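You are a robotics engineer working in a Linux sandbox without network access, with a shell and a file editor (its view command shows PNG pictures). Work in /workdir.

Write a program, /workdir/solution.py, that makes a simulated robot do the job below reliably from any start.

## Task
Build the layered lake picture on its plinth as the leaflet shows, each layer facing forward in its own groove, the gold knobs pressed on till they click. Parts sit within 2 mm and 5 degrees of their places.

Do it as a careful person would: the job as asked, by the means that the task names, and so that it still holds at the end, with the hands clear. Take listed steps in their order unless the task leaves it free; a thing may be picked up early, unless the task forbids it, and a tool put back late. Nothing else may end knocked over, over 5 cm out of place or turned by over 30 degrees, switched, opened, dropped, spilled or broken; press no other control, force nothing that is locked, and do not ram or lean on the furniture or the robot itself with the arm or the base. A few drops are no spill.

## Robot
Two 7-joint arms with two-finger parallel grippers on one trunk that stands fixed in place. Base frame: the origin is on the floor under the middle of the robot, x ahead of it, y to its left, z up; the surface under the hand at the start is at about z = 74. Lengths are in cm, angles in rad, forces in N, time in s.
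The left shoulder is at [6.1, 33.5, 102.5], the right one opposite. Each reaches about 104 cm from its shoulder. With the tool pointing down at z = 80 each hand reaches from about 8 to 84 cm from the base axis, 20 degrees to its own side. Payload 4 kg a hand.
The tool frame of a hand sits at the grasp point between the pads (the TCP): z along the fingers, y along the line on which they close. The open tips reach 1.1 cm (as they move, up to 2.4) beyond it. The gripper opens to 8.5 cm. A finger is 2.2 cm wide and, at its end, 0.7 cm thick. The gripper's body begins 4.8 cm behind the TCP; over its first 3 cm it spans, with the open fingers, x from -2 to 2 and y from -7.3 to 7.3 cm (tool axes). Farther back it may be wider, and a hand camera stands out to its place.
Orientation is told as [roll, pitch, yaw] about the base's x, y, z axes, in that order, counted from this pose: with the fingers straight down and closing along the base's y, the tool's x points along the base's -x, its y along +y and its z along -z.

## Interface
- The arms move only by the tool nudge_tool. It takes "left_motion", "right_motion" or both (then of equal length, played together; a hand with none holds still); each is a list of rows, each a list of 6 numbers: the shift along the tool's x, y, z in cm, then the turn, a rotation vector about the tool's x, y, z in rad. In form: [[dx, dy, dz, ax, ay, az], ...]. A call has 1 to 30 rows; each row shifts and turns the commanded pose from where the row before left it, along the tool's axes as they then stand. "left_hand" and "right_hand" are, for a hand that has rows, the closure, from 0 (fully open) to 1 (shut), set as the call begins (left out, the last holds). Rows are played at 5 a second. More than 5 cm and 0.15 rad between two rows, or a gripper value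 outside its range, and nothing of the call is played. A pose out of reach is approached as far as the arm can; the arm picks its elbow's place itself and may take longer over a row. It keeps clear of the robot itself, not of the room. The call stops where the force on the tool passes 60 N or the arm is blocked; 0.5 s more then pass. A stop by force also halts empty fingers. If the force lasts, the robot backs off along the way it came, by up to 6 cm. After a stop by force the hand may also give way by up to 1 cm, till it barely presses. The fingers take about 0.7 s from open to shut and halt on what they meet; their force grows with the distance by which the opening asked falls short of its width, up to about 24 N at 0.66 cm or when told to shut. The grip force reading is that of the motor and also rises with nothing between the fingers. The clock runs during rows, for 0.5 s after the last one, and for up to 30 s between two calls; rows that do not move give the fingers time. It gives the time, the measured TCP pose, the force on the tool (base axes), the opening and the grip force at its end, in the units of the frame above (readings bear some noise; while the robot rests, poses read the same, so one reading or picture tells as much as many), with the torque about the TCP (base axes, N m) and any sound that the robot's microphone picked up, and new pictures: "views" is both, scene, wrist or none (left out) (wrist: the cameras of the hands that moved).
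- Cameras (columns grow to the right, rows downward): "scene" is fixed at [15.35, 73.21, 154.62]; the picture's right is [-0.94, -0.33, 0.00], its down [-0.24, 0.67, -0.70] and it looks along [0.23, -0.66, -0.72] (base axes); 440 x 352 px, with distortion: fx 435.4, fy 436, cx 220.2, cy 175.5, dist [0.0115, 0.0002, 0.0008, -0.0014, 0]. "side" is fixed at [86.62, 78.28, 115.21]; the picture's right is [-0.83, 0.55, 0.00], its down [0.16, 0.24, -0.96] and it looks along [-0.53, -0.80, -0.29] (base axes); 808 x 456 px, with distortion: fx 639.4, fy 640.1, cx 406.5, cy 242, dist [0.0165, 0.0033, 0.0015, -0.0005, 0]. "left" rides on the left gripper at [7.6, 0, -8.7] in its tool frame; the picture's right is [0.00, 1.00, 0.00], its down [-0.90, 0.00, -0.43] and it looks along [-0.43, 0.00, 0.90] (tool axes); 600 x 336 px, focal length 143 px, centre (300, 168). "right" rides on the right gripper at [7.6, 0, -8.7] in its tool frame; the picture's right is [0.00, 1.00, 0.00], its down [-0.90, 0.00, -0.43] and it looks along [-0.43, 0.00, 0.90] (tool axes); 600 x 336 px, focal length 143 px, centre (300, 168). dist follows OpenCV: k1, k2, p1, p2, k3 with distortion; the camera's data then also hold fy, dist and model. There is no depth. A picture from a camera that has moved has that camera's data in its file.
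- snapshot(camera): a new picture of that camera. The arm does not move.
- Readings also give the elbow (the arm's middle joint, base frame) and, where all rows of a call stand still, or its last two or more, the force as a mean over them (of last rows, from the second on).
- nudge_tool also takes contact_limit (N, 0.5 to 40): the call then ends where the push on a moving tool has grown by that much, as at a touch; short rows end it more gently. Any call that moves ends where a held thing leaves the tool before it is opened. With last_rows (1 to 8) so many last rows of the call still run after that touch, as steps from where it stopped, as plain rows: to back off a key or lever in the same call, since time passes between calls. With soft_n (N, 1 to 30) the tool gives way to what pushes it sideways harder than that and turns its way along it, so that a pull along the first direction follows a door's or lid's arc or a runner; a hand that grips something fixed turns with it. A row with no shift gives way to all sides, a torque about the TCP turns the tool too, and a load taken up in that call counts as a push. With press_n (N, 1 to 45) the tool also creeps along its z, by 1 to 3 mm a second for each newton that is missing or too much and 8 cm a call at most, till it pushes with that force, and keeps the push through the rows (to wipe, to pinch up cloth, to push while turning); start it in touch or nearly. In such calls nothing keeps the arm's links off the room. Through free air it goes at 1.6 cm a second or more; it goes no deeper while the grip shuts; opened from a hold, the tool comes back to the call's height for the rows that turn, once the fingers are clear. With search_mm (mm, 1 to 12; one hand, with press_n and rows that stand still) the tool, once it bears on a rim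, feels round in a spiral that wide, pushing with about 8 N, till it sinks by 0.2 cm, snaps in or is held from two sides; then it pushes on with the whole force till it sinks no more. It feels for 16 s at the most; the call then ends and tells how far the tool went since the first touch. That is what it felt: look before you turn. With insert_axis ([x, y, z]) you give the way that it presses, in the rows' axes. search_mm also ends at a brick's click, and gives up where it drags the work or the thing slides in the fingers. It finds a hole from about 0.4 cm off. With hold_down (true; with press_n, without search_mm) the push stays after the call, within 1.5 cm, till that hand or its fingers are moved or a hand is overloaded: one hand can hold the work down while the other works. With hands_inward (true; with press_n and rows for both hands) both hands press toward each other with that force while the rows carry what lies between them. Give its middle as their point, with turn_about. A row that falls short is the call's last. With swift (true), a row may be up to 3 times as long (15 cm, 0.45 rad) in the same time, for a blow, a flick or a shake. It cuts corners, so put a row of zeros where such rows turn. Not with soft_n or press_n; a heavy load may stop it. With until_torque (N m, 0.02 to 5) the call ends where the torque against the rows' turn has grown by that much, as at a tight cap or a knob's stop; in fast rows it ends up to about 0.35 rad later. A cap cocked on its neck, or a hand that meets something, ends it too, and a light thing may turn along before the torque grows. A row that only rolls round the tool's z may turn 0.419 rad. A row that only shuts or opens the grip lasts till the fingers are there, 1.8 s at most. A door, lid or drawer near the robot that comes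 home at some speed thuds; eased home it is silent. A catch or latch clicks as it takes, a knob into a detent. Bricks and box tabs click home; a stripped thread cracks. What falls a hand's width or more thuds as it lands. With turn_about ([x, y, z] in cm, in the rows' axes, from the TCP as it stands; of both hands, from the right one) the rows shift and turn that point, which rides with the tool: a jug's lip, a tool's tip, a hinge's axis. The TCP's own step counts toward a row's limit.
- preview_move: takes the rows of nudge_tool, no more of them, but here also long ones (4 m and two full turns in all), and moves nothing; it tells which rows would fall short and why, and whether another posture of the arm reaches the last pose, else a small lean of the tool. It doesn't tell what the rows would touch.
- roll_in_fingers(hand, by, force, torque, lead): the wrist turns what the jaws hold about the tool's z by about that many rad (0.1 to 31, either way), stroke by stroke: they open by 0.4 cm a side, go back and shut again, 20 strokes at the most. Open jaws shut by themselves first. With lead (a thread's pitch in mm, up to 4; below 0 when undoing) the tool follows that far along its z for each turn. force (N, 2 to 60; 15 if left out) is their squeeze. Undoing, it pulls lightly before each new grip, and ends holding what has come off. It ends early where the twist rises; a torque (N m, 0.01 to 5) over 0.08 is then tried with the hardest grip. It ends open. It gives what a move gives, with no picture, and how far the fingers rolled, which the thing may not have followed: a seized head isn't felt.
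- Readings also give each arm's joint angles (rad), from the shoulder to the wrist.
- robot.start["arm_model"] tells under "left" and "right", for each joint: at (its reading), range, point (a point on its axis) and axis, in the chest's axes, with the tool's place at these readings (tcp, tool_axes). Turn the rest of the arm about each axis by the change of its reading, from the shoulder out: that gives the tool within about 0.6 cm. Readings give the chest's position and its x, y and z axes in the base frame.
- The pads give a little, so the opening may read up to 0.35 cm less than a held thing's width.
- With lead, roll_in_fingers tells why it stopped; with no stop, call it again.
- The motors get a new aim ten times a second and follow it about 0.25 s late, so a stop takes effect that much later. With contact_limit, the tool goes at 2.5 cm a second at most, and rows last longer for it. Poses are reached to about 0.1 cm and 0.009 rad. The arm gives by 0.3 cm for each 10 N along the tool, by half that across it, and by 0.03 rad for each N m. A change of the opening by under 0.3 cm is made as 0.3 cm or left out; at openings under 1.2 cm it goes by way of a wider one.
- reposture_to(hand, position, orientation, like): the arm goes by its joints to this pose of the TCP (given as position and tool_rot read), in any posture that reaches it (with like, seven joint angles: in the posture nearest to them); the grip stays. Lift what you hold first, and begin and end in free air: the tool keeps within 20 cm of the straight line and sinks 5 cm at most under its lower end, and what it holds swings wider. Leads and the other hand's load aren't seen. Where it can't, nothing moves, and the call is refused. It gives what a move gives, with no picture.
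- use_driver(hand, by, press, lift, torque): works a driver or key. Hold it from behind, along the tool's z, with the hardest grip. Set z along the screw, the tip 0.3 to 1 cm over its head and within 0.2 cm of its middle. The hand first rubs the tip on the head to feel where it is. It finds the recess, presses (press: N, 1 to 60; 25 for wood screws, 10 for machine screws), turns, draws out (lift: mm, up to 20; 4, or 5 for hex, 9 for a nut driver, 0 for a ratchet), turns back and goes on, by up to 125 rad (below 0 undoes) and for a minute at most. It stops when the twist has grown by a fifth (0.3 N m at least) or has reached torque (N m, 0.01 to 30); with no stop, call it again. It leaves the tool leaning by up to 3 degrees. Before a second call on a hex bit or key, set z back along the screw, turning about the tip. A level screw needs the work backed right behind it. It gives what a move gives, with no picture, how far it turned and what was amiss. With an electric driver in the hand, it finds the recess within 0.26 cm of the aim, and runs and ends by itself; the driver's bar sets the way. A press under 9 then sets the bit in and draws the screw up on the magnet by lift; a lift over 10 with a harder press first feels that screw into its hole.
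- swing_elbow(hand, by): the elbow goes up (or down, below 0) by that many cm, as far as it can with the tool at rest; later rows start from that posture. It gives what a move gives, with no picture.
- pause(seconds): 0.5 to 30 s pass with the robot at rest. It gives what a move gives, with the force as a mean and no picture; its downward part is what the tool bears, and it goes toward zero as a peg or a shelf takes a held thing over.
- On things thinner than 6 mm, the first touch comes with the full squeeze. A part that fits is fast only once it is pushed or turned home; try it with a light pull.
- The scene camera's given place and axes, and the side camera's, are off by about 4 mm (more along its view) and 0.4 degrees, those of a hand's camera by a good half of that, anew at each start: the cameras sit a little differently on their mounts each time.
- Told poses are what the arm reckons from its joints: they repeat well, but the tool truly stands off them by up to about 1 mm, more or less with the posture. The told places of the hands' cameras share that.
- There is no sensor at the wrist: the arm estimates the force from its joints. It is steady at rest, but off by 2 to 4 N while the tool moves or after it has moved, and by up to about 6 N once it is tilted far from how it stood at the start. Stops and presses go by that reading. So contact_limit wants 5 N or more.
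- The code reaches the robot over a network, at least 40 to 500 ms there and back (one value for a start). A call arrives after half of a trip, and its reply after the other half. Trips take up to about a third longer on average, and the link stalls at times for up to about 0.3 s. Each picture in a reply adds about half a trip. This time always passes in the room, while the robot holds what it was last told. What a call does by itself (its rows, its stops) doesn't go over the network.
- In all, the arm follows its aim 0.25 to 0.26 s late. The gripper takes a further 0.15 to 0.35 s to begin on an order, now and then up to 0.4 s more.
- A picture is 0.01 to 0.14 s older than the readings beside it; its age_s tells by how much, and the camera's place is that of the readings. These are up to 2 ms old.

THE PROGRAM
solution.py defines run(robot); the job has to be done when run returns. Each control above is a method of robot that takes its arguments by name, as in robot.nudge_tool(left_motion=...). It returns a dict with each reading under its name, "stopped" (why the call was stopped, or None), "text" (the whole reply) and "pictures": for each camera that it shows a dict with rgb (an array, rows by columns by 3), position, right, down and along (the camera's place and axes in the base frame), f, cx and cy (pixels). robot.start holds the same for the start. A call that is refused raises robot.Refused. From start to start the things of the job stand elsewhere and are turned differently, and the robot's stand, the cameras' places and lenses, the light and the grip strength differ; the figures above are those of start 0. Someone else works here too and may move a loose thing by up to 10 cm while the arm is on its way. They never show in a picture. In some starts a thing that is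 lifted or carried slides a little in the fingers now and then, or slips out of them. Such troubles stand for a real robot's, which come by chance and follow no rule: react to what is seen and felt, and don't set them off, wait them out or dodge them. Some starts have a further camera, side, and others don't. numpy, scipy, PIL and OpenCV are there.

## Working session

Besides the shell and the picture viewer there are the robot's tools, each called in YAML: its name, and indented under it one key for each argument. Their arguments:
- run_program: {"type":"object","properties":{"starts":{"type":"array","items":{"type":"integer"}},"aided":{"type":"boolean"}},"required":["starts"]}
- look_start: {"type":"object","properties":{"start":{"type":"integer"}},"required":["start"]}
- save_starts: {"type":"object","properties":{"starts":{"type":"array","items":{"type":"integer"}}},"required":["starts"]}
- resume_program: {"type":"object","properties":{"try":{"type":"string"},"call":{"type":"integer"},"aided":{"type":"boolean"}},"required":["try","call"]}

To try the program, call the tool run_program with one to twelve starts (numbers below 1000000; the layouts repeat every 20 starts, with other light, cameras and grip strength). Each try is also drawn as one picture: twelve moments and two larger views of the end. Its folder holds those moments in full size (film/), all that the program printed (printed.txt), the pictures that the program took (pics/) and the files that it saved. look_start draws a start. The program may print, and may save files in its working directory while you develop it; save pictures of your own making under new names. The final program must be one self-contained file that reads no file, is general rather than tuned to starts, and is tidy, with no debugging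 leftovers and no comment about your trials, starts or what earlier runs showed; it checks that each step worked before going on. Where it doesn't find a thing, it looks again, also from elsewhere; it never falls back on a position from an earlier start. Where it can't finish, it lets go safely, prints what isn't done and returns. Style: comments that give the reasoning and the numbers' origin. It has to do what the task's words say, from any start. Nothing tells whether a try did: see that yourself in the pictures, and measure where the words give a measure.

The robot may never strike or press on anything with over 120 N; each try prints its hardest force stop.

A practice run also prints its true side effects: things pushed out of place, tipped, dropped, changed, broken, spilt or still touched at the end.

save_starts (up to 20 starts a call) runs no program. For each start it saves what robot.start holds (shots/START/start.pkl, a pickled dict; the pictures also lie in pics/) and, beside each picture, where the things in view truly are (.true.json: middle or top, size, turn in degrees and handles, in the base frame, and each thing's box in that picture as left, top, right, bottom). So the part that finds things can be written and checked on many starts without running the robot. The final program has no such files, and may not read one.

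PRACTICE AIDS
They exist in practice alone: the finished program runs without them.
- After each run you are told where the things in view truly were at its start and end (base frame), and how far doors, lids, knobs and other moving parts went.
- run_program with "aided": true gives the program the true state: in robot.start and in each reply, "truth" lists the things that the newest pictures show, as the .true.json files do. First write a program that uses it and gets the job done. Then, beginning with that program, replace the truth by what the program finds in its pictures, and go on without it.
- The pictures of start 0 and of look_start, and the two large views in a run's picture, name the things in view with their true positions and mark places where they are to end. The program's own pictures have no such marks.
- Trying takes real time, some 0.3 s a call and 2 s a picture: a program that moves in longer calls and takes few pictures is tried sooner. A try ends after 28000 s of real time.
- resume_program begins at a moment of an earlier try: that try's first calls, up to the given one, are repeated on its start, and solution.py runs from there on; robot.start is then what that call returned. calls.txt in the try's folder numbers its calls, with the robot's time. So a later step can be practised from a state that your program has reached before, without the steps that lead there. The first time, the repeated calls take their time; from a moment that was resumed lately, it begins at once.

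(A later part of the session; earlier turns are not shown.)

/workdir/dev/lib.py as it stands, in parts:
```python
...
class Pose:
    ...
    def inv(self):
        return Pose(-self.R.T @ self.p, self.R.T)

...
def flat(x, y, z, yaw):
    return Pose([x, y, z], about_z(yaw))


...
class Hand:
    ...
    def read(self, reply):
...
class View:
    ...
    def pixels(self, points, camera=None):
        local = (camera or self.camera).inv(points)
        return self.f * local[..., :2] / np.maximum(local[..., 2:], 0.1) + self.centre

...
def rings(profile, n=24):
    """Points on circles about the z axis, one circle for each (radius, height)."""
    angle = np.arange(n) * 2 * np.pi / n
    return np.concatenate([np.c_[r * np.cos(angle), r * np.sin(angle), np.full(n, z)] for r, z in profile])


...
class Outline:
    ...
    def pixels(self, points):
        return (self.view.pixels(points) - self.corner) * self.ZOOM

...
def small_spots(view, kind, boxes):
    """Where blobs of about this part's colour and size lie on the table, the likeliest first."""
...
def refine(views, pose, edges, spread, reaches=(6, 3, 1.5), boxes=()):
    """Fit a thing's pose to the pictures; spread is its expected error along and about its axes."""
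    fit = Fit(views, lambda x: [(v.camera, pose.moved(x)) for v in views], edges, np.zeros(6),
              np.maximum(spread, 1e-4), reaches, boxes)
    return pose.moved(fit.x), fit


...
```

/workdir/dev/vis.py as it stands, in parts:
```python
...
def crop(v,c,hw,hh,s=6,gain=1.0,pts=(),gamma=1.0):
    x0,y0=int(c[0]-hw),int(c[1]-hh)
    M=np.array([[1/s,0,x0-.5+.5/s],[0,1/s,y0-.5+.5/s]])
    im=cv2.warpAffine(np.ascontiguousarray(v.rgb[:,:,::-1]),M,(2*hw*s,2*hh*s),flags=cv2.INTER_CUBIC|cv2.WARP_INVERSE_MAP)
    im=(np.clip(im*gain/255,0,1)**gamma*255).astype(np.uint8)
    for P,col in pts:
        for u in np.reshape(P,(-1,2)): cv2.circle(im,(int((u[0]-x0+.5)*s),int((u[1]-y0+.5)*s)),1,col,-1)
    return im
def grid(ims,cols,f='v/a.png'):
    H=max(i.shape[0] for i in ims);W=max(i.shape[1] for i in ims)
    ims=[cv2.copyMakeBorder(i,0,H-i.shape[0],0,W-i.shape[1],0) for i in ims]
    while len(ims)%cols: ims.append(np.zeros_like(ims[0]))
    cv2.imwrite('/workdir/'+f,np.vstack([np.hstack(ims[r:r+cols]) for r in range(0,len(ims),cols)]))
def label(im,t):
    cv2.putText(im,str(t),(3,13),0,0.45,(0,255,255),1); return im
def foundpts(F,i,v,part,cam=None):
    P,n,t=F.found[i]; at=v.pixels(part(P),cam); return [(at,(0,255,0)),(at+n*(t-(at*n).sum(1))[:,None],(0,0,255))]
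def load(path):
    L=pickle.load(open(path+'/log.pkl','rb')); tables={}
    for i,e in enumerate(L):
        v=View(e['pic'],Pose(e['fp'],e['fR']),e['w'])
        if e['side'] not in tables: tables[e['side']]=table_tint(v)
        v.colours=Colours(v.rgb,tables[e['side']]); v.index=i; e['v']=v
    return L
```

run_program:
  starts: [2,6,13,15,18,4,24,37]
  aided: true

```text
start 2: the program ran to its end; ended at 126 s after 75 calls; force stops 0; side effects: none; picture: runs/015_start2/film.png
truly, at the start (base frame, cm): picture plinth middle [39.2, 2.7, 75.2], turned 52.0 degrees; grooved frame side middle [51.5, -16.3, 81.5], turned -90.0 degrees; grooved frame side middle [51.5, -23.3, 81.5], turned -90.0 degrees; window mount middle [34.7, 27.9, 79.6], turned -88.0 degrees; reeds layer middle [42.3, 28.2, 79.6], turned -88.0 degrees; boat layer middle [49.9, 28.5, 79.6], turned -88.0 degrees; lake layer middle [30.9, 27.8, 79.6], turned -88.0 degrees; pines layer middle [53.7, 28.7, 79.6], turned -88.0 degrees; mountain layer middle [38.5, 28.1, 79.6], turned -88.0 degrees; sky layer middle [46.1, 28.4, 79.6], turned -88.0 degrees; open top plate middle [44.0, -31.3, 75.9], turned 0.0 degrees; pegged paper rose middle [32.3, -30.6, 76.1], turned 161.0 degrees; pegged paper rose middle [40.3, -16.8, 76.4], turned 44.0 degrees; gold knob middle [27.4, -25.5, 74.9], turned -102.0 degrees; gold knob middle [36.2, -9.6, 74.9], turned 178.0 degrees; picture frame board middle [44.0, -23.5, 75.2], turned -90.0 degrees
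truly, at the end (base frame, cm): picture plinth middle [39.2, 2.7, 75.2], turned 52.0 degrees; grooved frame side middle [42.2, 8.9, 81.5], turned -128.0 degrees; grooved frame side middle [34.0, -1.8, 81.5], turned 53.0 degrees; window mount middle [34.7, 27.9, 79.6], turned -88.0 degrees; reeds layer middle [42.3, 28.2, 79.6], turned -88.0 degrees; boat layer middle [49.9, 28.5, 79.6], turned -88.0 degrees; lake layer middle [30.9, 27.8, 79.6], turned -88.0 degrees; pines layer middle [53.7, 28.7, 79.6], turned -88.0 degrees; mountain layer middle [38.5, 28.1, 79.6], turned -88.0 degrees; sky layer middle [46.1, 28.4, 79.6], turned -88.0 degrees; open top plate middle [38.1, 3.6, 86.5], turned 53.0 degrees; pegged paper rose middle [32.3, -30.6, 76.1], turned 161.0 degrees; pegged paper rose middle [40.3, -16.8, 76.4], turned 44.0 degrees; gold knob middle [27.4, -25.5, 74.9], turned -102.0 degrees; gold knob middle [36.2, -9.6, 74.9], turned 178.0 degrees; picture frame board middle [44.0, -23.5, 75.2], turned -90.0 degrees
!! set_knob (-1,) out of the right hand's reach
!! set_knob (-1,) out of the right hand's reach
!! set_knob (-1,) out of the right hand's reach

start 6: the program ran to its end; ended at 257 s after 140 calls; force stops 0; side effects: none; picture: runs/015_start6/film.png
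truly, at the start (base frame, cm): picture plinth middle [55.6, 3.3, 75.2], turned 14.0 degrees; grooved frame side middle [60.3, -16.6, 81.5], turned -91.0 degrees; grooved frame side middle [60.1, -23.6, 81.5], turned -91.0 degrees; window mount middle [44.2, 26.6, 79.6], turned -93.0 degrees; reeds layer middle [51.8, 26.3, 79.6], turned -93.0 degrees; boat layer middle [59.4, 25.9, 79.6], turned -93.0 degrees; lake layer middle [40.4, 26.8, 79.6], turned -93.0 degrees; pines layer middle [63.2, 25.7, 79.6], turned -93.0 degrees; mountain layer middle [48.0, 26.4, 79.6], turned -93.0 degrees; sky layer middle [55.6, 26.1, 79.6], turned -93.0 degrees; open top plate middle [52.4, -31.4, 75.9], turned -1.0 degrees; pegged paper rose middle [49.5, -9.8, 74.8], turned 55.0 degrees; pegged paper rose middle [39.1, -25.8, 76.1], turned 37.0 degrees; gold knob middle [56.9, -9.7, 74.9], turned 174.0 degrees; gold knob middle [44.3, -9.8, 74.9], turned -2.0 degrees; picture frame board middle [52.6, -23.6, 75.2], turned -91.0 degrees
truly, at the end (base frame, cm): picture plinth middle [55.7, 3.3, 75.2], turned 14.0 degrees; grooved frame side middle [61.8, 6.3, 81.5], turned -166.0 degrees; grooved frame side middle [48.8, 3.1, 81.5], turned 14.0 degrees; window mount middle [44.2, 26.6, 79.6], turned -93.0 degrees; reeds layer middle [51.8, 26.3, 79.6], turned -93.0 degrees; boat layer middle [59.4, 25.9, 79.6], turned -93.0 degrees; lake layer middle [40.4, 26.8, 79.6], turned -93.0 degrees; pines layer middle [63.2, 25.7, 79.6], turned -93.0 degrees; mountain layer middle [48.0, 26.4, 79.6], turned -93.0 degrees; sky layer middle [55.6, 26.1, 79.6], turned -93.0 degrees; open top plate middle [55.3, 4.7, 86.5], turned 14.0 degrees; pegged paper rose middle [49.5,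 -9.8, 74.8], turned 55.0 degrees; pegged paper rose middle [39.1, -25.8, 76.1], turned 37.0 degrees; gold knob middle [48.6, 3.0, 87.9], turned -83.0 degrees; gold knob middle [44.3, -9.8, 74.9], turned -2.0 degrees; picture layer board middle [51.8, 26.3, 75.0], turned -93.0 degrees
!! set_knob (1,) out of the right hand's reach
!! set_knob (1,) out of the right hand's reach
!! set_knob (1,) out of the right hand's reach

start 13: the program ran to its end; ended at 124 s after 75 calls; force stops 0; side effects: none; picture: runs/015_start13/film.png
truly, at the start (base frame, cm): picture plinth middle [43.8, 8.6, 75.2], turned -26.0 degrees; grooved frame side middle [46.9, -10.5, 81.5], turned -86.0 degrees; grooved frame side middle [47.3, -17.5, 81.5], turned -86.0 degrees; window mount middle [31.4, 33.5, 79.6], turned -90.0 degrees; reeds layer middle [39.0, 33.5, 79.6], turned -90.0 degrees; boat layer middle [46.6, 33.5, 79.6], turned -90.0 degrees; lake layer middle [27.6, 33.5, 79.6], turned -90.0 degrees; pines layer middle [50.4, 33.5, 79.6], turned -90.0 degrees; mountain layer middle [35.2, 33.5, 79.6], turned -90.0 degrees; sky layer middle [42.8, 33.5, 79.6], turned -90.0 degrees; open top plate middle [40.4, -26.0, 75.9], turned 4.0 degrees; pegged paper rose middle [24.6, -17.7, 74.8], turned -106.0 degrees; pegged paper rose middle [41.0, -19.3, 76.1], turned -12.0 degrees; gold knob middle [31.6, -16.5, 75.8], turned 115.0 degrees; gold knob middle [22.9, -6.1, 74.9], turned 84.0 degrees; picture layer board middle [39.0, 33.5, 75.0], turned -90.0 degrees
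truly, at the end (base frame, cm): picture plinth middle [43.8, 8.6, 75.2], turned -26.0 degrees; grooved frame side middle [50.4, 6.9, 81.5], turned 154.0 degrees; grooved frame side middle [38.3, 12.8, 81.5], turned -26.0 degrees; window mount middle [31.4, 33.5, 79.6], turned -90.0 degrees; reeds layer middle [39.0, 33.5, 79.6], turned -90.0 degrees; boat layer middle [46.6, 33.5, 79.6], turned -90.0 degrees; lake layer middle [27.6, 33.5, 79.6], turned -90.0 degrees; pines layer middle [50.4, 33.5, 79.6], turned -90.0 degrees; mountain layer middle [35.2, 33.5, 79.6], turned -90.0 degrees; sky layer middle [42.8, 33.5, 79.6], turned -90.0 degrees; open top plate middle [44.4, 9.8, 86.5], turned -26.0 degrees; pegged paper rose middle [24.6, -17.8, 74.8], turned -107.0 degrees; pegged paper rose middle [41.0, -19.3, 76.1], turned -12.0 degrees; gold knob middle [31.6, -16.5, 75.8], turned 115.0 degrees; gold knob middle [22.9, -6.1, 74.9], turned 84.0 degrees; picture frame board middle [39.9, -18.2, 75.2], turned -86.0 degrees
!! set_knob (-1,) out of the right hand's reach
!! set_knob (-1,) out of the right hand's reach
!! set_knob (-1,) out of the right hand's reach

start 15: the program ran to its end; ended at 159 s after 75 calls; force stops 0; side effects: none; picture: runs/015_start15/film.png
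truly, at the start (base frame, cm): picture plinth middle [38.6, 9.6, 75.2], turned 9.0 degrees; grooved frame side middle [46.5, -11.2, 81.5], turned -90.0 degrees; grooved frame side middle [46.5, -18.2, 81.5], turned -90.0 degrees; window mount middle [30.8, 32.2, 79.6], turned -94.0 degrees; reeds layer middle [38.4, 31.7, 79.6], turned -94.0 degrees; boat layer middle [46.0, 31.2, 79.6], turned -94.0 degrees; lake layer middle [27.0, 32.5, 79.6], turned -94.0 degrees; pines layer middle [49.7, 30.9, 79.6], turned -94.0 degrees; mountain layer middle [34.6, 32.0, 79.6], turned -94.0 degrees; sky layer middle [42.2, 31.4, 79.6], turned -94.0 degrees; open top plate middle [39.0, -26.3, 75.9], turned 0.0 degrees; pegged paper rose middle [38.9, -4.7, 74.8], turned -22.0 degrees; pegged paper rose middle [47.1, -1.3, 75.3], turned -145.0 degrees; gold knob middle [22.6, -10.1, 74.9], turned 88.0 degrees; gold knob middle [28.5, -8.1, 75.8], turned -158.0 degrees; lake picture leaflet middle [68.5, 0.4, 87.3], turned -85.0 degrees
truly, at the end (base frame, cm): picture plinth middle [38.6, 9.6, 75.2], turned 9.0 degrees; grooved frame side middle [45.0, 12.0, 81.5], turned -171.0 degrees; grooved frame side middle [31.8, 9.9, 81.5], turned 10.0 degrees; window mount middle [30.8, 32.2, 79.6], turned -94.0 degrees; reeds layer middle [38.4, 31.7, 79.6], turned -94.0 degrees; boat layer middle [46.0, 31.2, 79.6], turned -94.0 degrees; lake layer middle [27.0, 32.5, 79.6], turned -94.0 degrees; pines layer middle [49.7, 30.9, 79.6], turned -94.0 degrees; mountain layer middle [34.6, 32.0, 79.6], turned -94.0 degrees; sky layer middle [42.2, 31.4, 79.6], turned -94.0 degrees; open top plate middle [38.5, 11.0, 86.5], turned 9.0 degrees; pegged paper rose middle [38.9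, -4.7, 74.8], turned -22.0 degrees; pegged paper rose middle [47.1, -1.3, 75.3], turned -145.0 degrees; gold knob middle [22.6, -10.1, 74.9], turned 88.0 degrees; gold knob middle [28.5, -8.1, 75.8], turned -158.0 degrees; picture frame board middle [39.0, -18.5, 75.2], turned -90.0 degrees
!! set_knob (-1,) out of the right hand's reach
!! set_knob (-1,) out of the right hand's reach
!! set_knob (-1,) out of the right hand's reach

start 18: the program ran to its end; ended at 139 s after 77 calls; force stops 0; side effects: none; picture: runs/015_start18/film.png
truly, at the start (base frame, cm): picture plinth middle [48.6, -1.0, 75.2], turned 13.0 degrees; grooved frame side middle [56.5, -21.3, 81.5], turned -90.0 degrees; grooved frame side middle [56.5, -28.3, 81.5], turned -90.0 degrees; window mount middle [41.9, 21.4, 79.6], turned -86.0 degrees; reeds layer middle [49.5, 21.9, 79.6], turned -86.0 degrees; boat layer middle [57.0, 22.4, 79.6], turned -86.0 degrees; lake layer middle [38.1, 21.1, 79.6], turned -86.0 degrees; pines layer middle [60.8, 22.6, 79.6], turned -86.0 degrees; mountain layer middle [45.7, 21.6, 79.6], turned -86.0 degrees; sky layer middle [53.2, 22.1, 79.6], turned -86.0 degrees; open top plate middle [49.0, -36.3, 75.9], turned 0.0 degrees; pegged paper rose middle [47.2, -12.1, 75.3], turned -15.0 degrees; pegged paper rose middle [35.8, -35.2, 76.1], turned 10.0 degrees; gold knob middle [34.1, -26.8, 75.0], turned -112.0 degrees; gold knob middle [48.4, -27.7, 75.8], turned 93.0 degrees; picture layer board middle [49.5, 21.9, 75.0], turned -86.0 degrees
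truly, at the end (base frame, cm): picture plinth middle [48.6, -1.1, 75.2], turned 13.0 degrees; grooved frame side middle [54.8, 1.8, 81.5], turned -167.0 degrees; grooved frame side middle [41.8, -1.3, 81.5], turned 13.0 degrees; window mount middle [41.9, 21.4, 79.6], turned -86.0 degrees; reeds layer middle [49.5, 21.9, 79.6], turned -86.0 degrees; boat layer middle [57.0, 22.4, 79.6], turned -86.0 degrees; lake layer middle [38.1, 21.1, 79.6], turned -86.0 degrees; pines layer middle [60.8, 22.6, 79.6], turned -86.0 degrees; mountain layer middle [45.7, 21.6, 79.6], turned -86.0 degrees; sky layer middle [53.2, 22.1, 79.6], turned -86.0 degrees; open top plate middle [48.4, 0.2, 86.5], turned 13.0 degrees; pegged paper rose middle [47.2, -12.1, 75.3], turned -15.0 degrees; pegged paper rose middle [35.8, -35.2, 76.1], turned 11.0 degrees; gold knob middle [34.1, -26.8, 75.0], turned -112.0 degrees; gold knob middle [48.4, -27.7, 75.8], turned 94.0 degrees; picture frame board middle [49.0, -28.5, 75.2], turned -90.0 degrees
!! set_knob (-1,) out of the right hand's reach
!! set_knob (-1,) out of the right hand's reach
!! set_knob (-1,) out of the right hand's reach

start 4: the program ran to its end; ended at 210 s after 132 calls; force stops 0; side effects: none; picture: runs/015_start4/film.png
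truly, at the start (base frame, cm): picture plinth middle [42.7, -3.2, 75.2], turned 119.0 degrees; grooved frame side middle [46.5, -22.0, 81.5], turned -91.0 degrees; grooved frame side middle [46.4, -29.0, 81.5], turned -91.0 degrees; window mount middle [31.4, 23.5, 79.6], turned -90.0 degrees; reeds layer middle [39.0, 23.5, 79.6], turned -90.0 degrees; boat layer middle [46.6, 23.5, 79.6], turned -90.0 degrees; lake layer middle [27.6, 23.5, 79.6], turned -90.0 degrees; pines layer middle [50.4, 23.5, 79.6], turned -90.0 degrees; mountain layer middle [35.2, 23.5, 79.6], turned -90.0 degrees; sky layer middle [42.8, 23.5, 79.6], turned -90.0 degrees; open top plate middle [38.8, -36.9, 75.9], turned -1.0 degrees; pegged paper rose middle [30.1, -19.9, 76.4], turned -35.0 degrees; pegged paper rose middle [40.1, -23.4, 76.1], turned 178.0 degrees; gold knob middle [26.5, -30.8, 75.8], turned 90.0 degrees; gold knob middle [29.0, -10.8, 75.0], turned 160.0 degrees; lake picture leaflet middle [67.5, -10.8, 87.3], turned -82.0 degrees
truly, at the end (base frame, cm): picture plinth middle [42.7, -3.1, 75.2], turned 119.0 degrees; grooved frame side middle [38.2, 2.0, 81.5], turned -61.0 degrees; grooved frame side middle [44.8, -9.6, 81.5], turned 119.0 degrees; window mount middle [48.8, 20.4, 79.6], turned -90.0 degrees; reeds layer middle [56.0, 20.8, 79.6], turned -90.0 degrees; boat layer middle [63.5, 20.8, 79.6], turned -90.0 degrees; lake layer middle [44.5, 20.6, 79.6], turned -90.0 degrees; pines layer middle [67.4, 20.8, 79.6], turned -90.0 degrees; mountain layer middle [52.6, 20.7, 79.6], turned -90.0 degrees; sky layer middle [59.3, 20.8, 79.6], turned -90.0 degrees; open top plate middle [41.5, -3.8, 86.5], turned 120.0 degrees; pegged paper rose middle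 [30.1, -19.9, 76.4], turned -35.0 degrees; pegged paper rose middle [40.1, -23.4, 76.1], turned 178.0 degrees; gold knob middle [26.5, -30.8, 75.8], turned 90.0 degrees; gold knob middle [44.9, -9.9, 87.9], turned 137.0 degrees; picture layer board middle [55.9, 20.8, 75.0], turned -90.0 degrees
!! set_knob (1,) out of the right hand's reach
!! set_knob (1,) out of the right hand's reach
!! set_knob (1,) out of the right hand's reach

start 24: the program ran to its end; ended at 291 s after 165 calls; force stops 0; side effects: none; picture: runs/015_start24/film.png
truly, at the start (base frame, cm): picture plinth middle [42.7, -3.2, 75.2], turned 119.0 degrees; grooved frame side middle [46.5, -22.0, 81.5], turned -91.0 degrees; grooved frame side middle [46.4, -29.0, 81.5], turned -91.0 degrees; window mount middle [31.4, 23.5, 79.6], turned -90.0 degrees; reeds layer middle [39.0, 23.5, 79.6], turned -90.0 degrees; boat layer middle [46.6, 23.5, 79.6], turned -90.0 degrees; lake layer middle [27.6, 23.5, 79.6], turned -90.0 degrees; pines layer middle [50.4, 23.5, 79.6], turned -90.0 degrees; mountain layer middle [35.2, 23.5, 79.6], turned -90.0 degrees; sky layer middle [42.8, 23.5, 79.6], turned -90.0 degrees; open top plate middle [38.8, -36.9, 75.9], turned -1.0 degrees; pegged paper rose middle [30.1, -19.9, 76.4], turned -35.0 degrees; pegged paper rose middle [40.1, -23.4, 76.1], turned 178.0 degrees; gold knob middle [26.5, -30.8, 75.8], turned 90.0 degrees; gold knob middle [29.0, -10.8, 75.0], turned 160.0 degrees; lake picture leaflet middle [67.5, -10.8, 87.3], turned -82.0 degrees
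truly, at the end (base frame, cm): picture plinth middle [42.7, -3.1, 75.2], turned 120.0 degrees; grooved frame side middle [38.2, 2.0, 81.5], turned -60.0 degrees; grooved frame side middle [44.8, -9.7, 81.5], turned 119.0 degrees; window mount middle [48.0, 19.5, 79.6], turned -90.0 degrees; reeds layer middle [56.4, 21.4, 79.6], turned -89.0 degrees; boat layer middle [63.2, 21.5, 79.6], turned -89.0 degrees; lake layer middle [45.0, 21.2, 79.6], turned -89.0 degrees; pines layer middle [67.0, 21.6, 79.6], turned -89.0 degrees; mountain layer middle [52.2, 21.4, 79.6], turned -89.0 degrees; sky layer middle [59.4, 21.4, 79.6], turned -89.0 degrees; open top plate middle [41.5, -3.9, 86.6], turned 119.0 degrees; pegged paper rose middle [30.1, -19.9, 76.4], turned -35.0 degrees; pegged paper rose middle [40.1, -23.4, 76.1], turned 178.0 degrees; gold knob middle [26.5, -30.8, 75.8], turned 90.0 degrees; gold knob middle [45.0, -10.0, 87.9], turned 137.0 degrees; picture layer board middle [56.0, 21.4, 75.0], turned -89.0 degrees
!! set_knob (1,) out of the right hand's reach
!! set_knob (1,) out of the right hand's reach
!! set_knob (1,) out of the right hand's reach

start 37: the program ran to its end; ended at 294 s after 177 calls; force stops 0; side effects: none; picture: runs/015_start37/film.png
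truly, at the start (base frame, cm): picture plinth middle [42.6, 5.9, 75.2], turned -75.0 degrees; grooved frame side middle [45.1, -11.9, 81.5], turned -92.0 degrees; grooved frame side middle [44.8, -18.9, 81.5], turned -92.0 degrees; window mount middle [29.7, 32.7, 79.6], turned -95.0 degrees; reeds layer middle [37.2, 32.1, 79.6], turned -95.0 degrees; boat layer middle [44.8, 31.4, 79.6], turned -95.0 degrees; lake layer middle [25.9, 33.1, 79.6], turned -95.0 degrees; pines layer middle [48.6, 31.1, 79.6], turned -95.0 degrees; mountain layer middle [33.5, 32.4, 79.6], turned -95.0 degrees; sky layer middle [41.0, 31.7, 79.6], turned -95.0 degrees; open top plate middle [36.9, -26.6, 75.9], turned -2.0 degrees; pegged paper rose middle [31.2, -1.4, 75.3], turned 29.0 degrees; pegged paper rose middle [41.0, -8.0, 76.1], turned -83.0 degrees; gold knob middle [26.6, -20.9, 75.8], turned 178.0 degrees; gold knob middle [24.9, -9.7, 75.8], turned -20.0 degrees; picture frame board middle [37.3, -18.8, 75.2], turned -92.0 degrees
truly, at the end (base frame, cm): picture plinth middle [42.7, 6.0, 75.2], turned -75.0 degrees; grooved frame side middle [45.8, -0.1, 81.5], turned 105.0 degrees; grooved frame side middle [42.4, 12.8, 81.5], turned -75.0 degrees; window mount middle [29.7, 32.7, 79.6], turned -95.0 degrees; reeds layer middle [37.2, 32.1, 79.6], turned -95.0 degrees; boat layer middle [44.8, 31.4, 79.6], turned -95.0 degrees; lake layer middle [25.9, 33.1, 79.6], turned -95.0 degrees; pines layer middle [48.6, 31.1, 79.6], turned -95.0 degrees; mountain layer middle [33.5, 32.4, 79.6], turned -95.0 degrees; sky layer middle [41.0, 31.7, 79.6], turned -95.0 degrees; open top plate middle [44.1, 6.4, 86.5], turned 105.0 degrees; pegged paper rose middle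 [31.2, -1.4, 75.3], turned 29.0 degrees; pegged paper rose middle [40.3, 1.2, 76.4], turned -75.0 degrees; gold knob middle [42.3, 13.1, 87.9], turned -135.0 degrees; gold knob middle [45.9, -0.3, 87.9], turned -36.0 degrees; picture frame board middle [37.3, -18.8, 75.2], turned -92.0 degrees
!! set_rose (<class '<run_path>.PinkRose'>, -1) out of the right hand's reach
!! set_rose (<class '<run_path>.PinkRose'>, -1) out of the right hand's reach
!! set_rose (<class '<run_path>.PinkRose'>, -1) out of the right hand's reach
```

```bash
cd /workdir; cat runs/015_start4/notes.txt | cut -c1-260
```

```text
== survey () call 0 t0
survey [43.  -3.  76.4] 0.9206826686859131 [ 39.1 -36.3  74. ] 0.7128932476043701 [ 39.1 -28.8  74.8] 0.7751638889312744 [39.1 23.4 74.8] 0.7425222992897034
== set_side (1,) call 3 t4
cal right [ 0.06  0.08 -0.36] [ 0.13 -0.08 -0.1 ] [ 0.35  0.09 -0.  ] 582 600
  board [ 39.1 -29.1  74.8] 0.0 0.8195870518684387
  side [ 46.6 -28.5  76.4] 0.62 [0.14 0.35]
  side [ 46.6 -21.9  76.4] 0.54 [0.04 0.45]
side seen 6 [-0.21 -0.02  0.01] [ 0.11 -0.03 -0.37] 65 74
  ~true in hand 7 grooved frame side [-0.14  0.16  4.21] tilt 0
  ~true in hand 8 grooved frame side [-0.14  0.1   4.15] tilt 0
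  plinth 8 [-0.07  0.05 -0.06] 0.04 [0.01 0.02] 119 121
   #24 t41 nudge r {'contact_limit': 5} [38.49  1.55 87.06] F [-1.7  0.9 -0.4] w 1.4 stopped in row 27 (right hand): the force on the tool changed by as much as was asked 
  rim -0.00
  fed [0. 0. 0.] [ 0.01 -0.01  0.11] 1.29 1.30
  side depth 1.39
  plinth 9 [ 0.03 -0.03 -0.04] -0.20 [0.01 0.01] 188 192
== set_side (-1,) call 31 t50
  board [ 39.1 -29.1  74.8] 0.0 0.8365188837051392
  side [ 46.6 -28.5  76.4] 0.55 [0.13 0.35]
side seen 12 [ 0.17 -0.11 -0.01] [ 0.12 -0.05 -0.55] 79 80
  ~true in hand 13 grooved frame side [ 0.05 -0.    3.65] tilt 0
  ~true in hand 14 grooved frame side [-0.16 -0.02  3.89] tilt 1
  plinth 14 [0.04 0.03 0.01] 0.11 [0.02 0.01] 117 120
   #47 t84 nudge r {'contact_limit': 5} [44.45 -9.18 86.78] F [-0.5 -0.2  1.8] w 5.99 stopped in row 25 (right hand): the force on the tool changed by as much as was asked 
  rim 0.27
  fed [0. 0. 0.] [-0.02 -0.1   0.36] 1.31 1.30
  side depth 1.41
  plinth 15 [ 0.01 -0.06 -0.02] 0.17 [0.01 0.01] 146 156
== set_plate () call 54 t94
plate 17 [ 38.84 -36.8   76.27] [ 0.04  0.1  -0.03] [-0.   -0.   -0.64] 147 148
  ~true in hand 18 open top plate [-0.03  0.21  0.91] tilt 1
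  ~true in hand 19 open top plate [-0.19 -0.06  0.94] tilt 1
  plinth 19 [-0.01 -0.   -0.04] 0.12 [0.01 0.02] 72 89
  held 19 [-0.1  -0.03  0.04] [-0.21 -0.08 -0.1 ] 73 76
  ~true in hand 20 open top plate [-0.12 -0.01  0.91] tilt 0
   #68 t118 nudge r {'contact_limit': 6} [41.42 -3.75 87.44] F [-0.7 -0.2  1.6] w 5.59 stopped in row 9 (right hand): the force on the tool changed by as much as was asked 
  plate depth [ 0.04  0.01 -0.01]
  plate depth [ 0.04  0.02 -0.03]
  ~true in hand 21 open top plate [-0.08 -0.02  0.88] tilt 0
  plinth 22 [ 0.01 -0.02 -0.02] -0.14 [0.01 0.01] 201 220
== set_knob (-1,) call 73 t122
  not gold knob [43.66 27.14 75.7 ] 0 False
  small gold knob 28 [ 29.   -10.68  75.05] [0. 0. 1.] cost 0.80 lead 0.48
  way False [ 37.  -58.8  74. ] lean 0 pick 0 put 0 False [0.   0.   1.62]
  before grip [-0.02 -0.04 -0.01]
  ~true in hand 30 gold knob [-0.    0.09  1.5 ] tilt 0
  ~true in hand 31 gold knob [0.13 0.07 1.45] tilt 0
  plinth 31 [ 0.14  0.04 -0.05] 0.17 [0.02 0.01] 135 169
  plate 31 [ 0.02 -0.01 -0.01] 0.029589996749900503 [0.02 0.01] 98 133
  in hand [0.06 0.03 0.04] [-0.04  0.03 -0.03]
   #96 t161 nudge r {'contact_limit': 5} [44.47 -9.83 90.42] F [-0.6  1.3  1.4] w 1.89 stopped in row 22 (right hand): the force on the tool changed by as much as was asked 
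  rim -0.01
   #98 t164 nudge r {'contact_limit': 5} [44.73 -9.78 90.39] F [-1.1  1.5 -1. ] w 1.89 stopped in row 5 (right hand): the force on the tool changed by as much as was asked 
  miss [0. 0. 0.] [-0.04 -0.03  1.06] 0.03
   #100 t166 nudge r {'contact_limit': 5} [44.74 -9.59 90.38] F [-0.6 -0.5  1.4] w 1.89 stopped in row 5 (right hand): the force on the tool changed by as much as was asked 
  miss [-0.11  0.    0.  ] [-0.03  0.16  1.05] 0.04
  fed [0.11 0.   0.  ] [ 0.06 -0.1   0.16] 0.93 0.89
   #108 t178 nudge r {'contact_limit': 6} [44.85 -9.89 91.39] F [1.5 0.5 0.5] w 0.0 stopped in row 9 (right hand): the force on the tool changed by as much as was asked 
  top [ 0.02 -0.06  0.15] stopped in row 9 (right hand): the force on the tool changed by as much as was asked; the commanded pose now lies on the row's line, as far along as the tool got
  press 12 [0.03 0.02 0.12] [-2.  -1.  12.1] [] ['stopped', 'text', 'truth', 'pictures']
   #110 t181 nudge r {'press_n': 18, 'insert_axis': [0.0, 0.0029999955000020247, 0.9999955000033749]} [44.88 -9.88 91.25] F [-0.8 -0.5 17.6] w 0.0 heard: snap 
  press 18 [ 0.05 -0.05  0.01] [-0.8 -0.5 17.6] ['heard: snap'] ['stopped', 'text', 'heard', 'truth', 'pictures']
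  press 24 [ 0.1  -0.01  0.01] [-3.3 -0.9 24. ] [] ['stopped', 'text', 'truth', 'pictures']
  press 30 [ 0.11 -0.   -0.02] [-2.6 -2.1 29.5] [] ['stopped', 'text', 'truth', 'pictures']
  press 36 [ 0.12  0.05 -0.02] [-4.6 -3.2 35. ] [] ['stopped', 'text', 'truth', 'pictures']
== set_knob (1,) call 114 t186
  not gold knob [43.66 27.14 75.7 ] 0 False
!! set_knob (1,) out of the right hand's reach 120
== set_knob (1,) call 120 t194
  not gold knob [43.66 27.14 75.7 ] 0 False
!! set_knob (1,) out of the right hand's reach 126
== set_knob (1,) call 126 t203
  not gold knob [43.66 27.14 75.7 ] 0 False
!! set_knob (1,) out of the right hand's reach 132
Traceback (most recent call last):
  File "solution.py", line 1878, in run
    for s in (-1,1): attempt(b.set_knob,s)
                     ~~~~~~~^^^^^^^^^^^^^^
  File "solution.py", line 1871, in attempt
    raise Trouble('gave up')
<run_path>.Trouble: gave up
```

View /workdir/runs/015_start4/film.png

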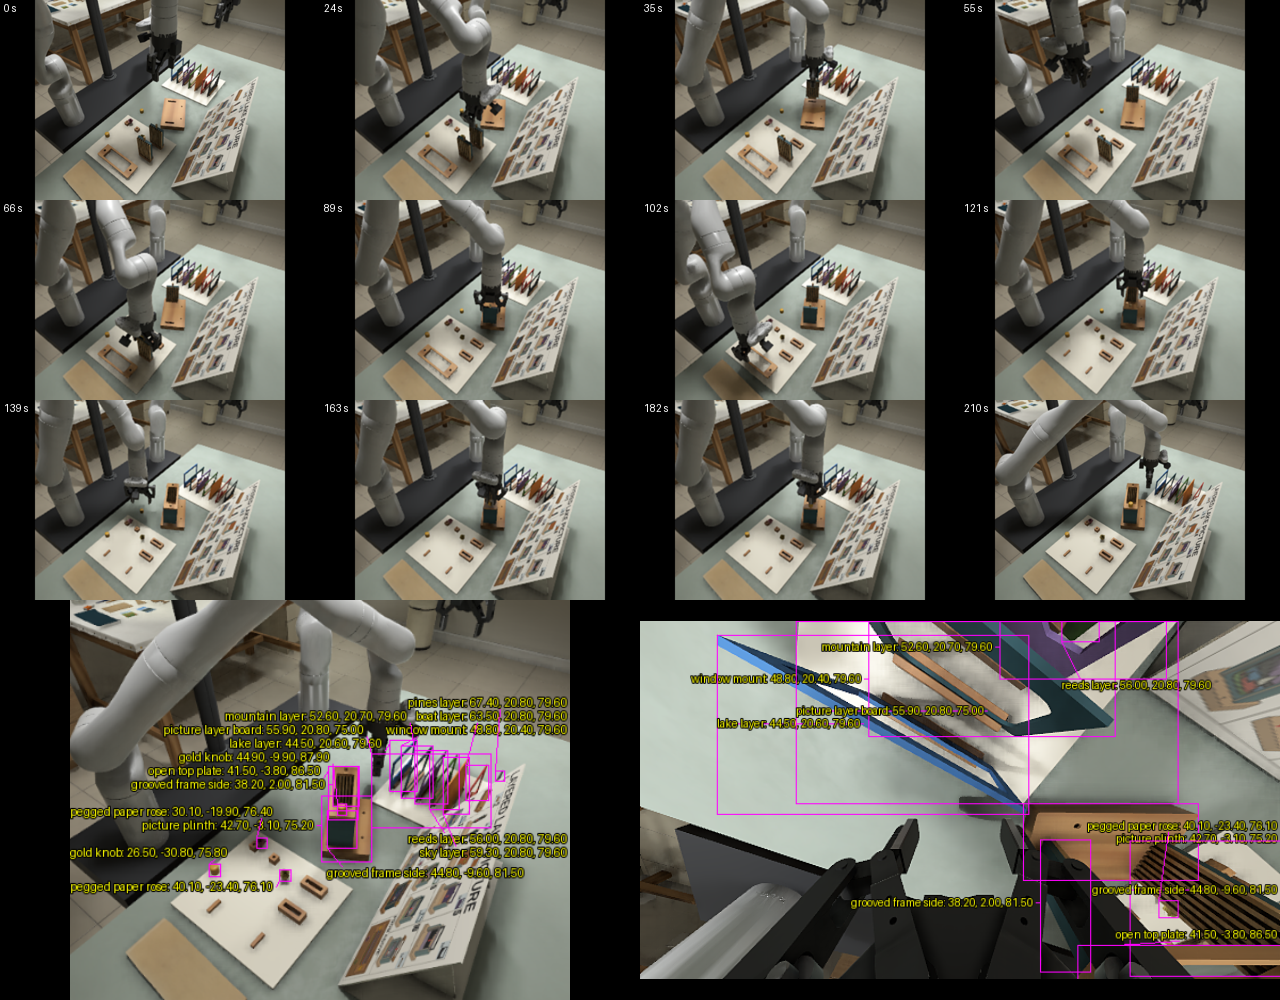

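```bash
cd /workdir && for s in 37 24 6; do echo "--- $s"; sed -n '/== set_knob/,$p' runs/015_start$s/notes.txt | grep -v "as much as was asked *$" | grep -v "press [23]" | cut -c1-200 | head -70; done; for s in 2 13 15 18; do echo "--- $s"; grep -E "rim|fed|miss|depth|not |!!" runs/015_start$s/notes.txt | cut -c1-150 | tr '\n' ';'; echo; done
```

```text
--- 37
== set_knob (-1,) call 75 t126
  small gold knob 26 [ 26.66 -20.89  75.72] [0. 0. 1.] cost 0.91 lead 0.50
  way False [ 37.9 -15.6  74.8] lean 0 pick 0 put 0 False [0.   0.   1.62]
  before grip [-0.02 -0.01 -0.01]
  ~true in hand 28 gold knob [0.05 0.06 1.45] tilt 0
   #92 t156 repos r {'hand': 'right'} [40.22 20.48 98.62] F [ 0.6 -0.4  0.1] w 1.84  [ 1.    0.86  0.02  0.71 -0.01  1.56 -2.3 ]
  ~true in hand 29 gold knob [-0.02  0.03  1.46] tilt 0
  plinth 29 [0.06 0.02 0.09] -0.10 [0.01 0.01] 104 138
  plate 29 [-0.01  0.05  0.  ] 0.22815915103643805 [0.01 0.01] 65 100
  in hand [ 0.13 -0.01  0.1 ] [-0.03  0.19 -0.03]
  rim -0.10
  miss [0. 0. 0.] [-0.02  0.04  0.92] 0.08
  miss [-0.11  0.    0.  ] [-0.02  0.09  0.93] 0.07
  miss [0.11 0.   0.  ] [ 0.04 -0.12  1.01] -0.01
  miss [-0.06  0.1   0.  ] [0.01 0.1  0.97] 0.03
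  fed [-0.06 -0.1   0.  ] [-0.08 -0.02  0.22] 0.78 0.80
  top [0.01 0.   0.15] stopped in row 10 (right hand): the force on the tool changed by as much as was asked; the commanded pose now lies on the row's line, as far along as the tool got
  press 12 [0.05 0.12 0.09] [-2.7 -1.5 13. ] [] ['stopped', 'text', 'truth', 'pictures']
   #114 t192 nudge r {'press_n': 18, 'insert_axis': [0.006999942833473391, 0.004999856667703328, 0.999963000432331]} [42.18 13.16 91.26] F [-2.5 -0.8 17.1] w 0.0 heard: snap 
  press 18 [0.   0.12 0.  ] [-2.5 -0.8 17.1] ['heard: snap'] ['stopped', 'text', 'heard', 'truth', 'pictures']
== set_knob (1,) call 118 t199
  small gold knob 32 [25.   -9.69 75.83] [0. 0. 1.] cost 0.97 lead 0.37
  way False [ 37.9 -15.6  74.8] lean 0 pick 0 put 0 False [0.   0.   1.62]
  before grip [-0.02 -0.13 -0.04]
  ~true in hand 34 gold knob [-0.04  0.08  1.52] tilt 0
  ~true in hand 35 gold knob [-0.02  0.08  1.46] tilt 0
  plinth 35 [-0.01 -0.02 -0.02] -0.25 [0.01 0.01] 146 176
  plate 35 [-0.    0.01 -0.03] -0.06583480092668227 [0.01 0.01] 111 143
  in hand [0.09 0.11 0.06] [0.03 0.02 0.02]
  rim -0.02
  fed [0. 0. 0.] [-0.01 -0.02  0.14] 0.94 0.88
  top [-0.02  0.09  0.11] stopped in row 10 (right hand): the force on the tool changed by as much as was asked; the commanded pose now lies on the row's line, as far along as the tool got
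  press 12 [0.05 0.13 0.04] [-1.2 -2.4 12.7] [] ['stopped', 'text', 'truth', 'pictures']
   #145 t241 nudge r {'press_n': 18, 'insert_axis': [2.168404344971009e-19, 0.002999995500002025, 0.9999955000033749]} [45.88 -0.23 91.27] F [-4.5 -3.3 17.3] w 0.0 heard: snap 
  press 18 [ 0.07  0.16 -0.03] [-4.5 -3.3 17.3] ['heard: snap'] ['stopped', 'text', 'heard', 'truth', 'pictures']
== set_rose (<class '<run_path>.GreenRose'>, 1) call 149 t247
  small green rose 38 [41.1  -7.95 75.97] [0. 0. 1.] cost 1.34 lead 1.11
  way False [ 37.9 -15.6  74.8] lean 22 pick 22 put 22 False [0.   0.   1.61]
  before grip [ 0.1  -0.04 -0.02]
  ~true in hand 40 pegged paper rose [-0.4   0.08  2.28] tilt 0
  ~true in hand 41 pegged paper rose [-0.39  0.06  2.25] tilt 0
  plinth 41 [ 0.02  0.08 -0.07] -0.04 [0.01 0.01] 132 151
  front 41 [-0.02 -0.02 -0.04] 0.1558867142618232 [0.02 0.01] 78 84
  rim 0.01 [ 0.1  -0.05  0.07] [ 0.16 -0.01  0.12]
  miss [0. 0. 0.] [-0.05 -0.06  1.11] 0.20
   #170 t284 nudge r {'press_n': 9, 'insert_axis': [-0.3792633161232639, 0.0018505763377910274, 0.9252869351776254], 'search_mm': 4} [39.61  1.07 79.01] F [-0.8  0.8 -0.3] w 2.16 the right tool went s
  search [-0.17 -0.08  0.41] 0.90 0.71
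  rose top 0.01
== set_rose (<class '<run_path>.PinkRose'>, -1) call 177 t294
!! set_rose (<class '<run_path>.PinkRose'>, -1) out of the right hand's reach 177
== set_rose (<class '<run_path>.PinkRose'>, -1) call 177 t294
!! set_rose (<class '<run_path>.PinkRose'>, -1) out of the right hand's reach 177
== set_rose (<class '<run_path>.PinkRose'>, -1) call 177 t294
!! set_rose (<class '<run_path>.PinkRose'>, -1) out of the right hand's reach 177
Traceback (most recent call last):
  File "solution.py", line 1879, in run
    attempt(b.set_rose,GreenRose,1); attempt(b.set_rose,PinkRose,-1)
                                     ~~~~~~~^^^^^^^^^^^^^^^^^^^^^^^^
  File "solution.py", line 1871, in attempt
    raise Trouble('gave up')
<run_path>.Trouble: gave up

--- 24
== set_knob (-1,) call 74 t141
  not gold knob [43.8  27.14 75.7 ] 0 False
  small gold knob 28 [ 29.05 -10.84  75.16] [0. 0. 1.] cost 0.75 lead 0.50
  way False [ 37.  -59.1  74. ] lean 0 pick 0 put 0 False [0.   0.   1.62]
  before grip [ 0.01 -0.01 -0.01]
  ~true in hand 30 gold knob [-0.1  -0.01  1.52] tilt 0
  ~true in hand 31 gold knob [-0.09 -0.02  1.47] tilt 0
  plinth 31 [-0.1   0.03 -0.11] 0.12 [0.01 0.01] 155 178
  plate 31 [-0.01 -0.03 -0.01] -0.0008451640286108358 [0.01 0.01] 112 145
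  in hand [0.02 0.07 0.01] [-0.03  0.04 -0.02]
  rim -0.05
  miss [0. 0. 0.] [0.02 0.   1.07] -0.02
  miss [-0.11  0.    0.  ] [-0.04  0.09  1.05] 0.00
  miss [0.11 0.   0.  ] [-0.03 -0.04  0.97] 0.08
  miss [-0.06  0.1   0.  ] [0.09 0.06 1.04] 0.01
  miss [-0.06 -0.1   0.  ] [-0.06  0.02  0.99] 0.06
  miss [0.06 0.1  0.  ] [ 0.05 -0.08  1.02] 0.03
  miss [ 0.06 -0.1   0.  ] [-0.05 -0.05  0.96] 0.09
  miss [-0.17  0.1   0.  ] [-0.01  0.13  1.04] 0.01
  miss [-0.17 -0.1   0.  ] [-0.04  0.21  1.05] 0.00
  miss [0.17 0.1  0.  ] [ 0.09 -0.13  1.06] -0.01
  miss [ 0.17 -0.1   0.  ] [-0.06 -0.22  1.05] 0.00
  miss [-0.22  0.    0.  ] [-0.01  0.19  1.04] 0.01
  miss [0.22 0.   0.  ] [ 0.01 -0.21  1.06] -0.01
  miss [0.   0.19 0.  ] [0.16 0.   1.05] 0.00
  miss [ 0.   -0.19  0.  ] [-0.15  0.03  1.05] 0.00
  miss [-0.11  0.19  0.  ] [0.15 0.1  1.04] 0.01
  miss [-0.11 -0.19  0.  ] [-0.22  0.1   1.03] 0.02
  miss [0.11 0.19 0.  ] [ 0.18 -0.08  1.04] 0.01
  fed [ 0.11 -0.19  0.  ] [-0.11 -0.19  0.23] 0.82 0.85
  top [-0.    0.    0.13] stopped in row 11 (right hand): the force on the tool changed by as much as was asked; the commanded pose now lies on the row's line, as far along as the tool got
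  press 12 [0.05 0.01 0.1 ] [-1.3 -0.6 11.4] [] ['stopped', 'text', 'truth', 'pictures']
   #143 t256 nudge r {'press_n': 18, 'insert_axis': [-0.0019999986666669324, 0.006999928833592394, 0.9999735001497082]} [ 44.9  -10.17  91.26] F [-2.5 -1.3 18.9] w 0.0 heard: snap 
  press 18 [ 0.07  0.03 -0.02] [-2.5 -1.3 18.9] ['heard: snap'] ['stopped', 'text', 'heard', 'truth', 'pictures']
== set_knob (1,) call 147 t263
  not gold knob [43.8  27.14 75.7 ] 0 False
!! set_knob (1,) out of the right hand's reach 153
== set_knob (1,) call 153 t273
  not gold knob [43.8  27.14 75.7 ] 0 False
!! set_knob (1,) out of the right hand's reach 159
== set_knob (1,) call 159 t281
  not gold knob [43.8  27.14 75.7 ] 0 False
!! set_knob (1,) out of the right hand's reach 165
Traceback (most recent call last):
  File "solution.py", line 1878, in run
    for s in (-1,1): attempt(b.set_knob,s)
                     ~~~~~~~^^^^^^^^^^^^^^
  File "solution.py", line 1871, in attempt
    raise Trouble('gave up')
<run_path>.Trouble: gave up

--- 6
== set_knob (-1,) call 73 t134
  small gold knob 26 [56.93 -9.82 74.97] [0.1  0.99 0.  ] cost 0.16 lead 0.52
  way True [ 44.5 -22.2  74.8] lean 90 pick 0 put 0 True [0.   0.   1.62]
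  before grip [ 0.02 -0.03 -0.01]
  ~true in hand 28 gold knob [-0.24  0.09  1.6 ] tilt 90
  small gold knob 31 [ 44.52 -22.23  75.74] [0.05 1.   0.  ] cost 0.42 lead 0.44
  way True [ 44.8 -23.4  74.8] lean 45 pick 45 put 45 False [-0.    0.    2.37]
  before grip [ 0.  0. -0.]
  ~true in hand 33 gold knob [ 0.16 -0.09  2.25] tilt 90
  small gold knob 36 [ 44.76 -23.42  75.85] [0. 0. 1.] cost 0.85 lead 0.56
  way False [ 44.8 -23.4  74.8] lean 0 pick 0 put 0 False [0.   0.   1.62]
  before grip [ 0.01  0.01 -0.01]
  ~true in hand 38 gold knob [0.13 0.01 1.54] tilt 0
  ~true in hand 39 gold knob [0.04 0.03 1.53] tilt 0
  plinth 39 [-0.03  0.    0.05] -0.04 [0.01 0.01] 189 208
  plate 39 [-0.    0.01  0.01] -0.014886282874040183 [0.01 0.01] 151 165
  in hand [0.02 0.05 0.01] [0.04 0.05 0.03]
  rim 0.01
  fed [0. 0. 0.] [0.03 0.03 0.17] 0.94 0.90
  top [-0.03  0.12  0.21] stopped in row 10 (right hand): the force on the tool changed by as much as was asked; the commanded pose now lies on the row's line, as far along as the tool got
  press 12 [0.17 0.18 0.15] [-1.4 -1.6 12.4] [] ['stopped', 'text', 'truth', 'pictures']
   #136 t251 nudge r {'press_n': 18, 'insert_axis': [0.004999979166692708, -0.0099997083365104, 0.9999375010677004]} [48.87  3.26 91.32] F [-1.3 -1.9 18.3] w 0.0 heard: snap 
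  press 18 [0.24 0.17 0.07] [-1.3 -1.9 18.3] ['heard: snap'] ['stopped', 'text', 'heard', 'truth', 'pictures']
== set_knob (1,) call 140 t257
!! set_knob (1,) out of the right hand's reach 140
== set_knob (1,) call 140 t257
!! set_knob (1,) out of the right hand's reach 140
== set_knob (1,) call 140 t257
!! set_knob (1,) out of the right hand's reach 140
Traceback (most recent call last):
  File "solution.py", line 1878, in run
    for s in (-1,1): attempt(b.set_knob,s)
                     ~~~~~~~^^^^^^^^^^^^^^
  File "solution.py", line 1871, in attempt
    raise Trouble('gave up')
<run_path>.Trouble: gave up

--- 2
  rim -0.02;  fed [0. 0. 0.] [-0.03  0.02  0.11] 1.27 1.30;  side depth 1.38;  rim 0.03;  fed [0. 0. 0.] [-0.06  0.06  0.22] 1.21 1.30;  side depth 1.45;  plate depth [-0.   -0.02  0.04];  plate depth [0.04 0.09 0.03];!! set_knob (-1,) out of the right hand's reach 75;!! set_knob (-1,) out of the right hand's reach 75;!! set_knob (-1,) out of the right hand's reach 75;
--- 13
  rim -0.06;  fed [0. 0. 0.] [-0.   -0.02  0.08] 1.26 1.30;  side depth 1.40;  rim -0.00;  fed [0. 0. 0.] [-0.03  0.    0.21] 1.19 1.30;  side depth 1.38;  plate depth [ 0.06 -0.01 -0.06];  plate depth [ 0.06 -0.   -0.09];!! set_knob (-1,) out of the right hand's reach 75;!! set_knob (-1,) out of the right hand's reach 75;!! set_knob (-1,) out of the right hand's reach 75;
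--- 15
  rim -0.03;  fed [0. 0. 0.] [-0.1  -0.    0.11] 1.26 1.30;  side depth 1.41;  rim -0.02;  fed [0. 0. 0.] [ 0.06 -0.01  0.07] 1.31 1.30;  side depth 1.39;  plate depth [-0.01 -0.02 -0.16];  plate depth [ 0.01  0.04 -0.23];!! set_knob (-1,) out of the right hand's reach 75;!! set_knob (-1,) out of the right hand's reach 75;!! set_knob (-1,) out of the right hand's reach 75;
--- 18
  rim 0.01;  fed [0. 0. 0.] [-0.04  0.    0.23] 1.18 1.30;  side depth 1.42;  rim 0.27;  miss [0. 0. 0.] [-0.04  0.01  1.66] 0.01;  fed [-0.13  0.    0.  ] [ 0.02 -0.09  0.44] 1.23 1.30;  side depth 1.39;  plate depth [ 0.06 -0.01 -0.06];  plate depth [ 0.05 -0.01 -0.08];!! set_knob (-1,) out of the right hand's reach 77;!! set_knob (-1,) out of the right hand's reach 77;!! set_knob (-1,) out of the right hand's reach 77;
```

```bash
cd /workdir && cat > dev/t37.py <<'E'
exec(open('dev/vis.py').read())
ims=[]
for run,i in (('015_start24',31),('015_start4',31),('015_start37',29),('015_start37',35),('015_start6',39)):
    L=load('runs/'+run); e=L[i]; v=e['v']; T={t['name']:t for t in e['truth']}
    t=T['open top plate']; plate=flat(*t['centre'][:2],86.9,np.radians(t['yaw']))
    plate,fit=refine([v],plate,fitted_plate_edges,[.15,.15,.03,0,0,.02],(4,3,1.5))
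    s=np.sign(plate.inv(v.camera.p)[0]); pin=plate([s*6.95,0,1.1])
    pts=[(v.pixels(plate(rings([(0.4,1.1)])+[s*6.95,0,0])),(0,0,255))]+foundpts(fit,0,v,plate)
    ims.append(label(crop(v,v.pixels(pin),40,32,6,1.2,pts),run)); ims.append(crop(v,v.pixels(pin),40,32,6,1.2))
    print(run,fit.x,plate.inv(v.camera.p),t['centre'],t['tilt'])
grid(ims[:8],4)
for s in (2,13,15,18,37,6):
    L=load('runs/015_start%d'%s); v=[e['v'] for e in L if 'look_down<locate' in e['tag']][-1]
    print(s,[p for p in small_spots(v,PinkRose if s==37 else Knob,[])])
E
python3 dev/t37.py
```

```text
015_start24 [-0.11 -0.01 -0.01  0.   -0.    0.01] [-6.99  0.04 14.72] [41.5, -3.8, 86.5] 0
015_start4 [ 0.2  -0.06 -0.01  0.    0.    0.01] [-7.21  0.04 15.05] [41.5, -3.8, 86.5] 0
015_start37 [ 0.05 -0.1  -0.    0.    0.    0.01] [ 6.5   0.01 15.09] [44.1, 6.3, 86.5] 0
015_start37 [-0.04 -0.01 -0.03 -0.   -0.   -0.  ] [-7.26 -0.32 15.13] [44.1, 6.4, 86.6] 0
015_start6 [ 0.05 -0.05  0.01 -0.    0.    0.  ] [-6.93 -0.13 14.24] [55.3, 4.7, 86.5] 0
2 [array([47.78, 31.78, 75.7 ]), array([36.19, -9.5 , 75.7 ]), array([ 27.6 , -25.09,  75.7 ]), array([42.29, 31.55, 75.7 ]), array([ 40.38, -16.87,  75.7 ])]
13 [array([43.26, 36.78, 75.7 ]), array([ 31.54, -16.65,  75.7 ]), array([23.11, -6.29, 75.7 ]), array([ 41.2 , -19.84,  75.7 ])]
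15 [array([43.05, 34.5 , 75.7 ]), array([28.65, -8.26, 75.7 ]), array([ 22.98, -10.01,  75.7 ]), array([47.23, -1.33, 75.7 ]), array([38.27, 30.63, 75.7 ])]
18 [array([55.05, 24.94, 75.7 ]), array([ 48.4 , -27.88,  75.7 ]), array([ 34.28, -26.7 ,  75.7 ]), array([ 35.55, -35.85,  75.7 ])]
37 [array([33.16, 35.29, 75.7 ]), array([31.19, -1.3 , 75.7 ])]
6 [array([56.75, -9.89, 75.7 ]), array([56.38, 29.23, 75.7 ]), array([44.45, -9.94, 75.7 ]), array([-57.4 , 147.25,  75.7 ]), array([-64.28, 157.17,  75.7 ]), array([51.87, 25.71, 75.7 ]), array([ 38.93, -26.25,  75.7 ])]
```

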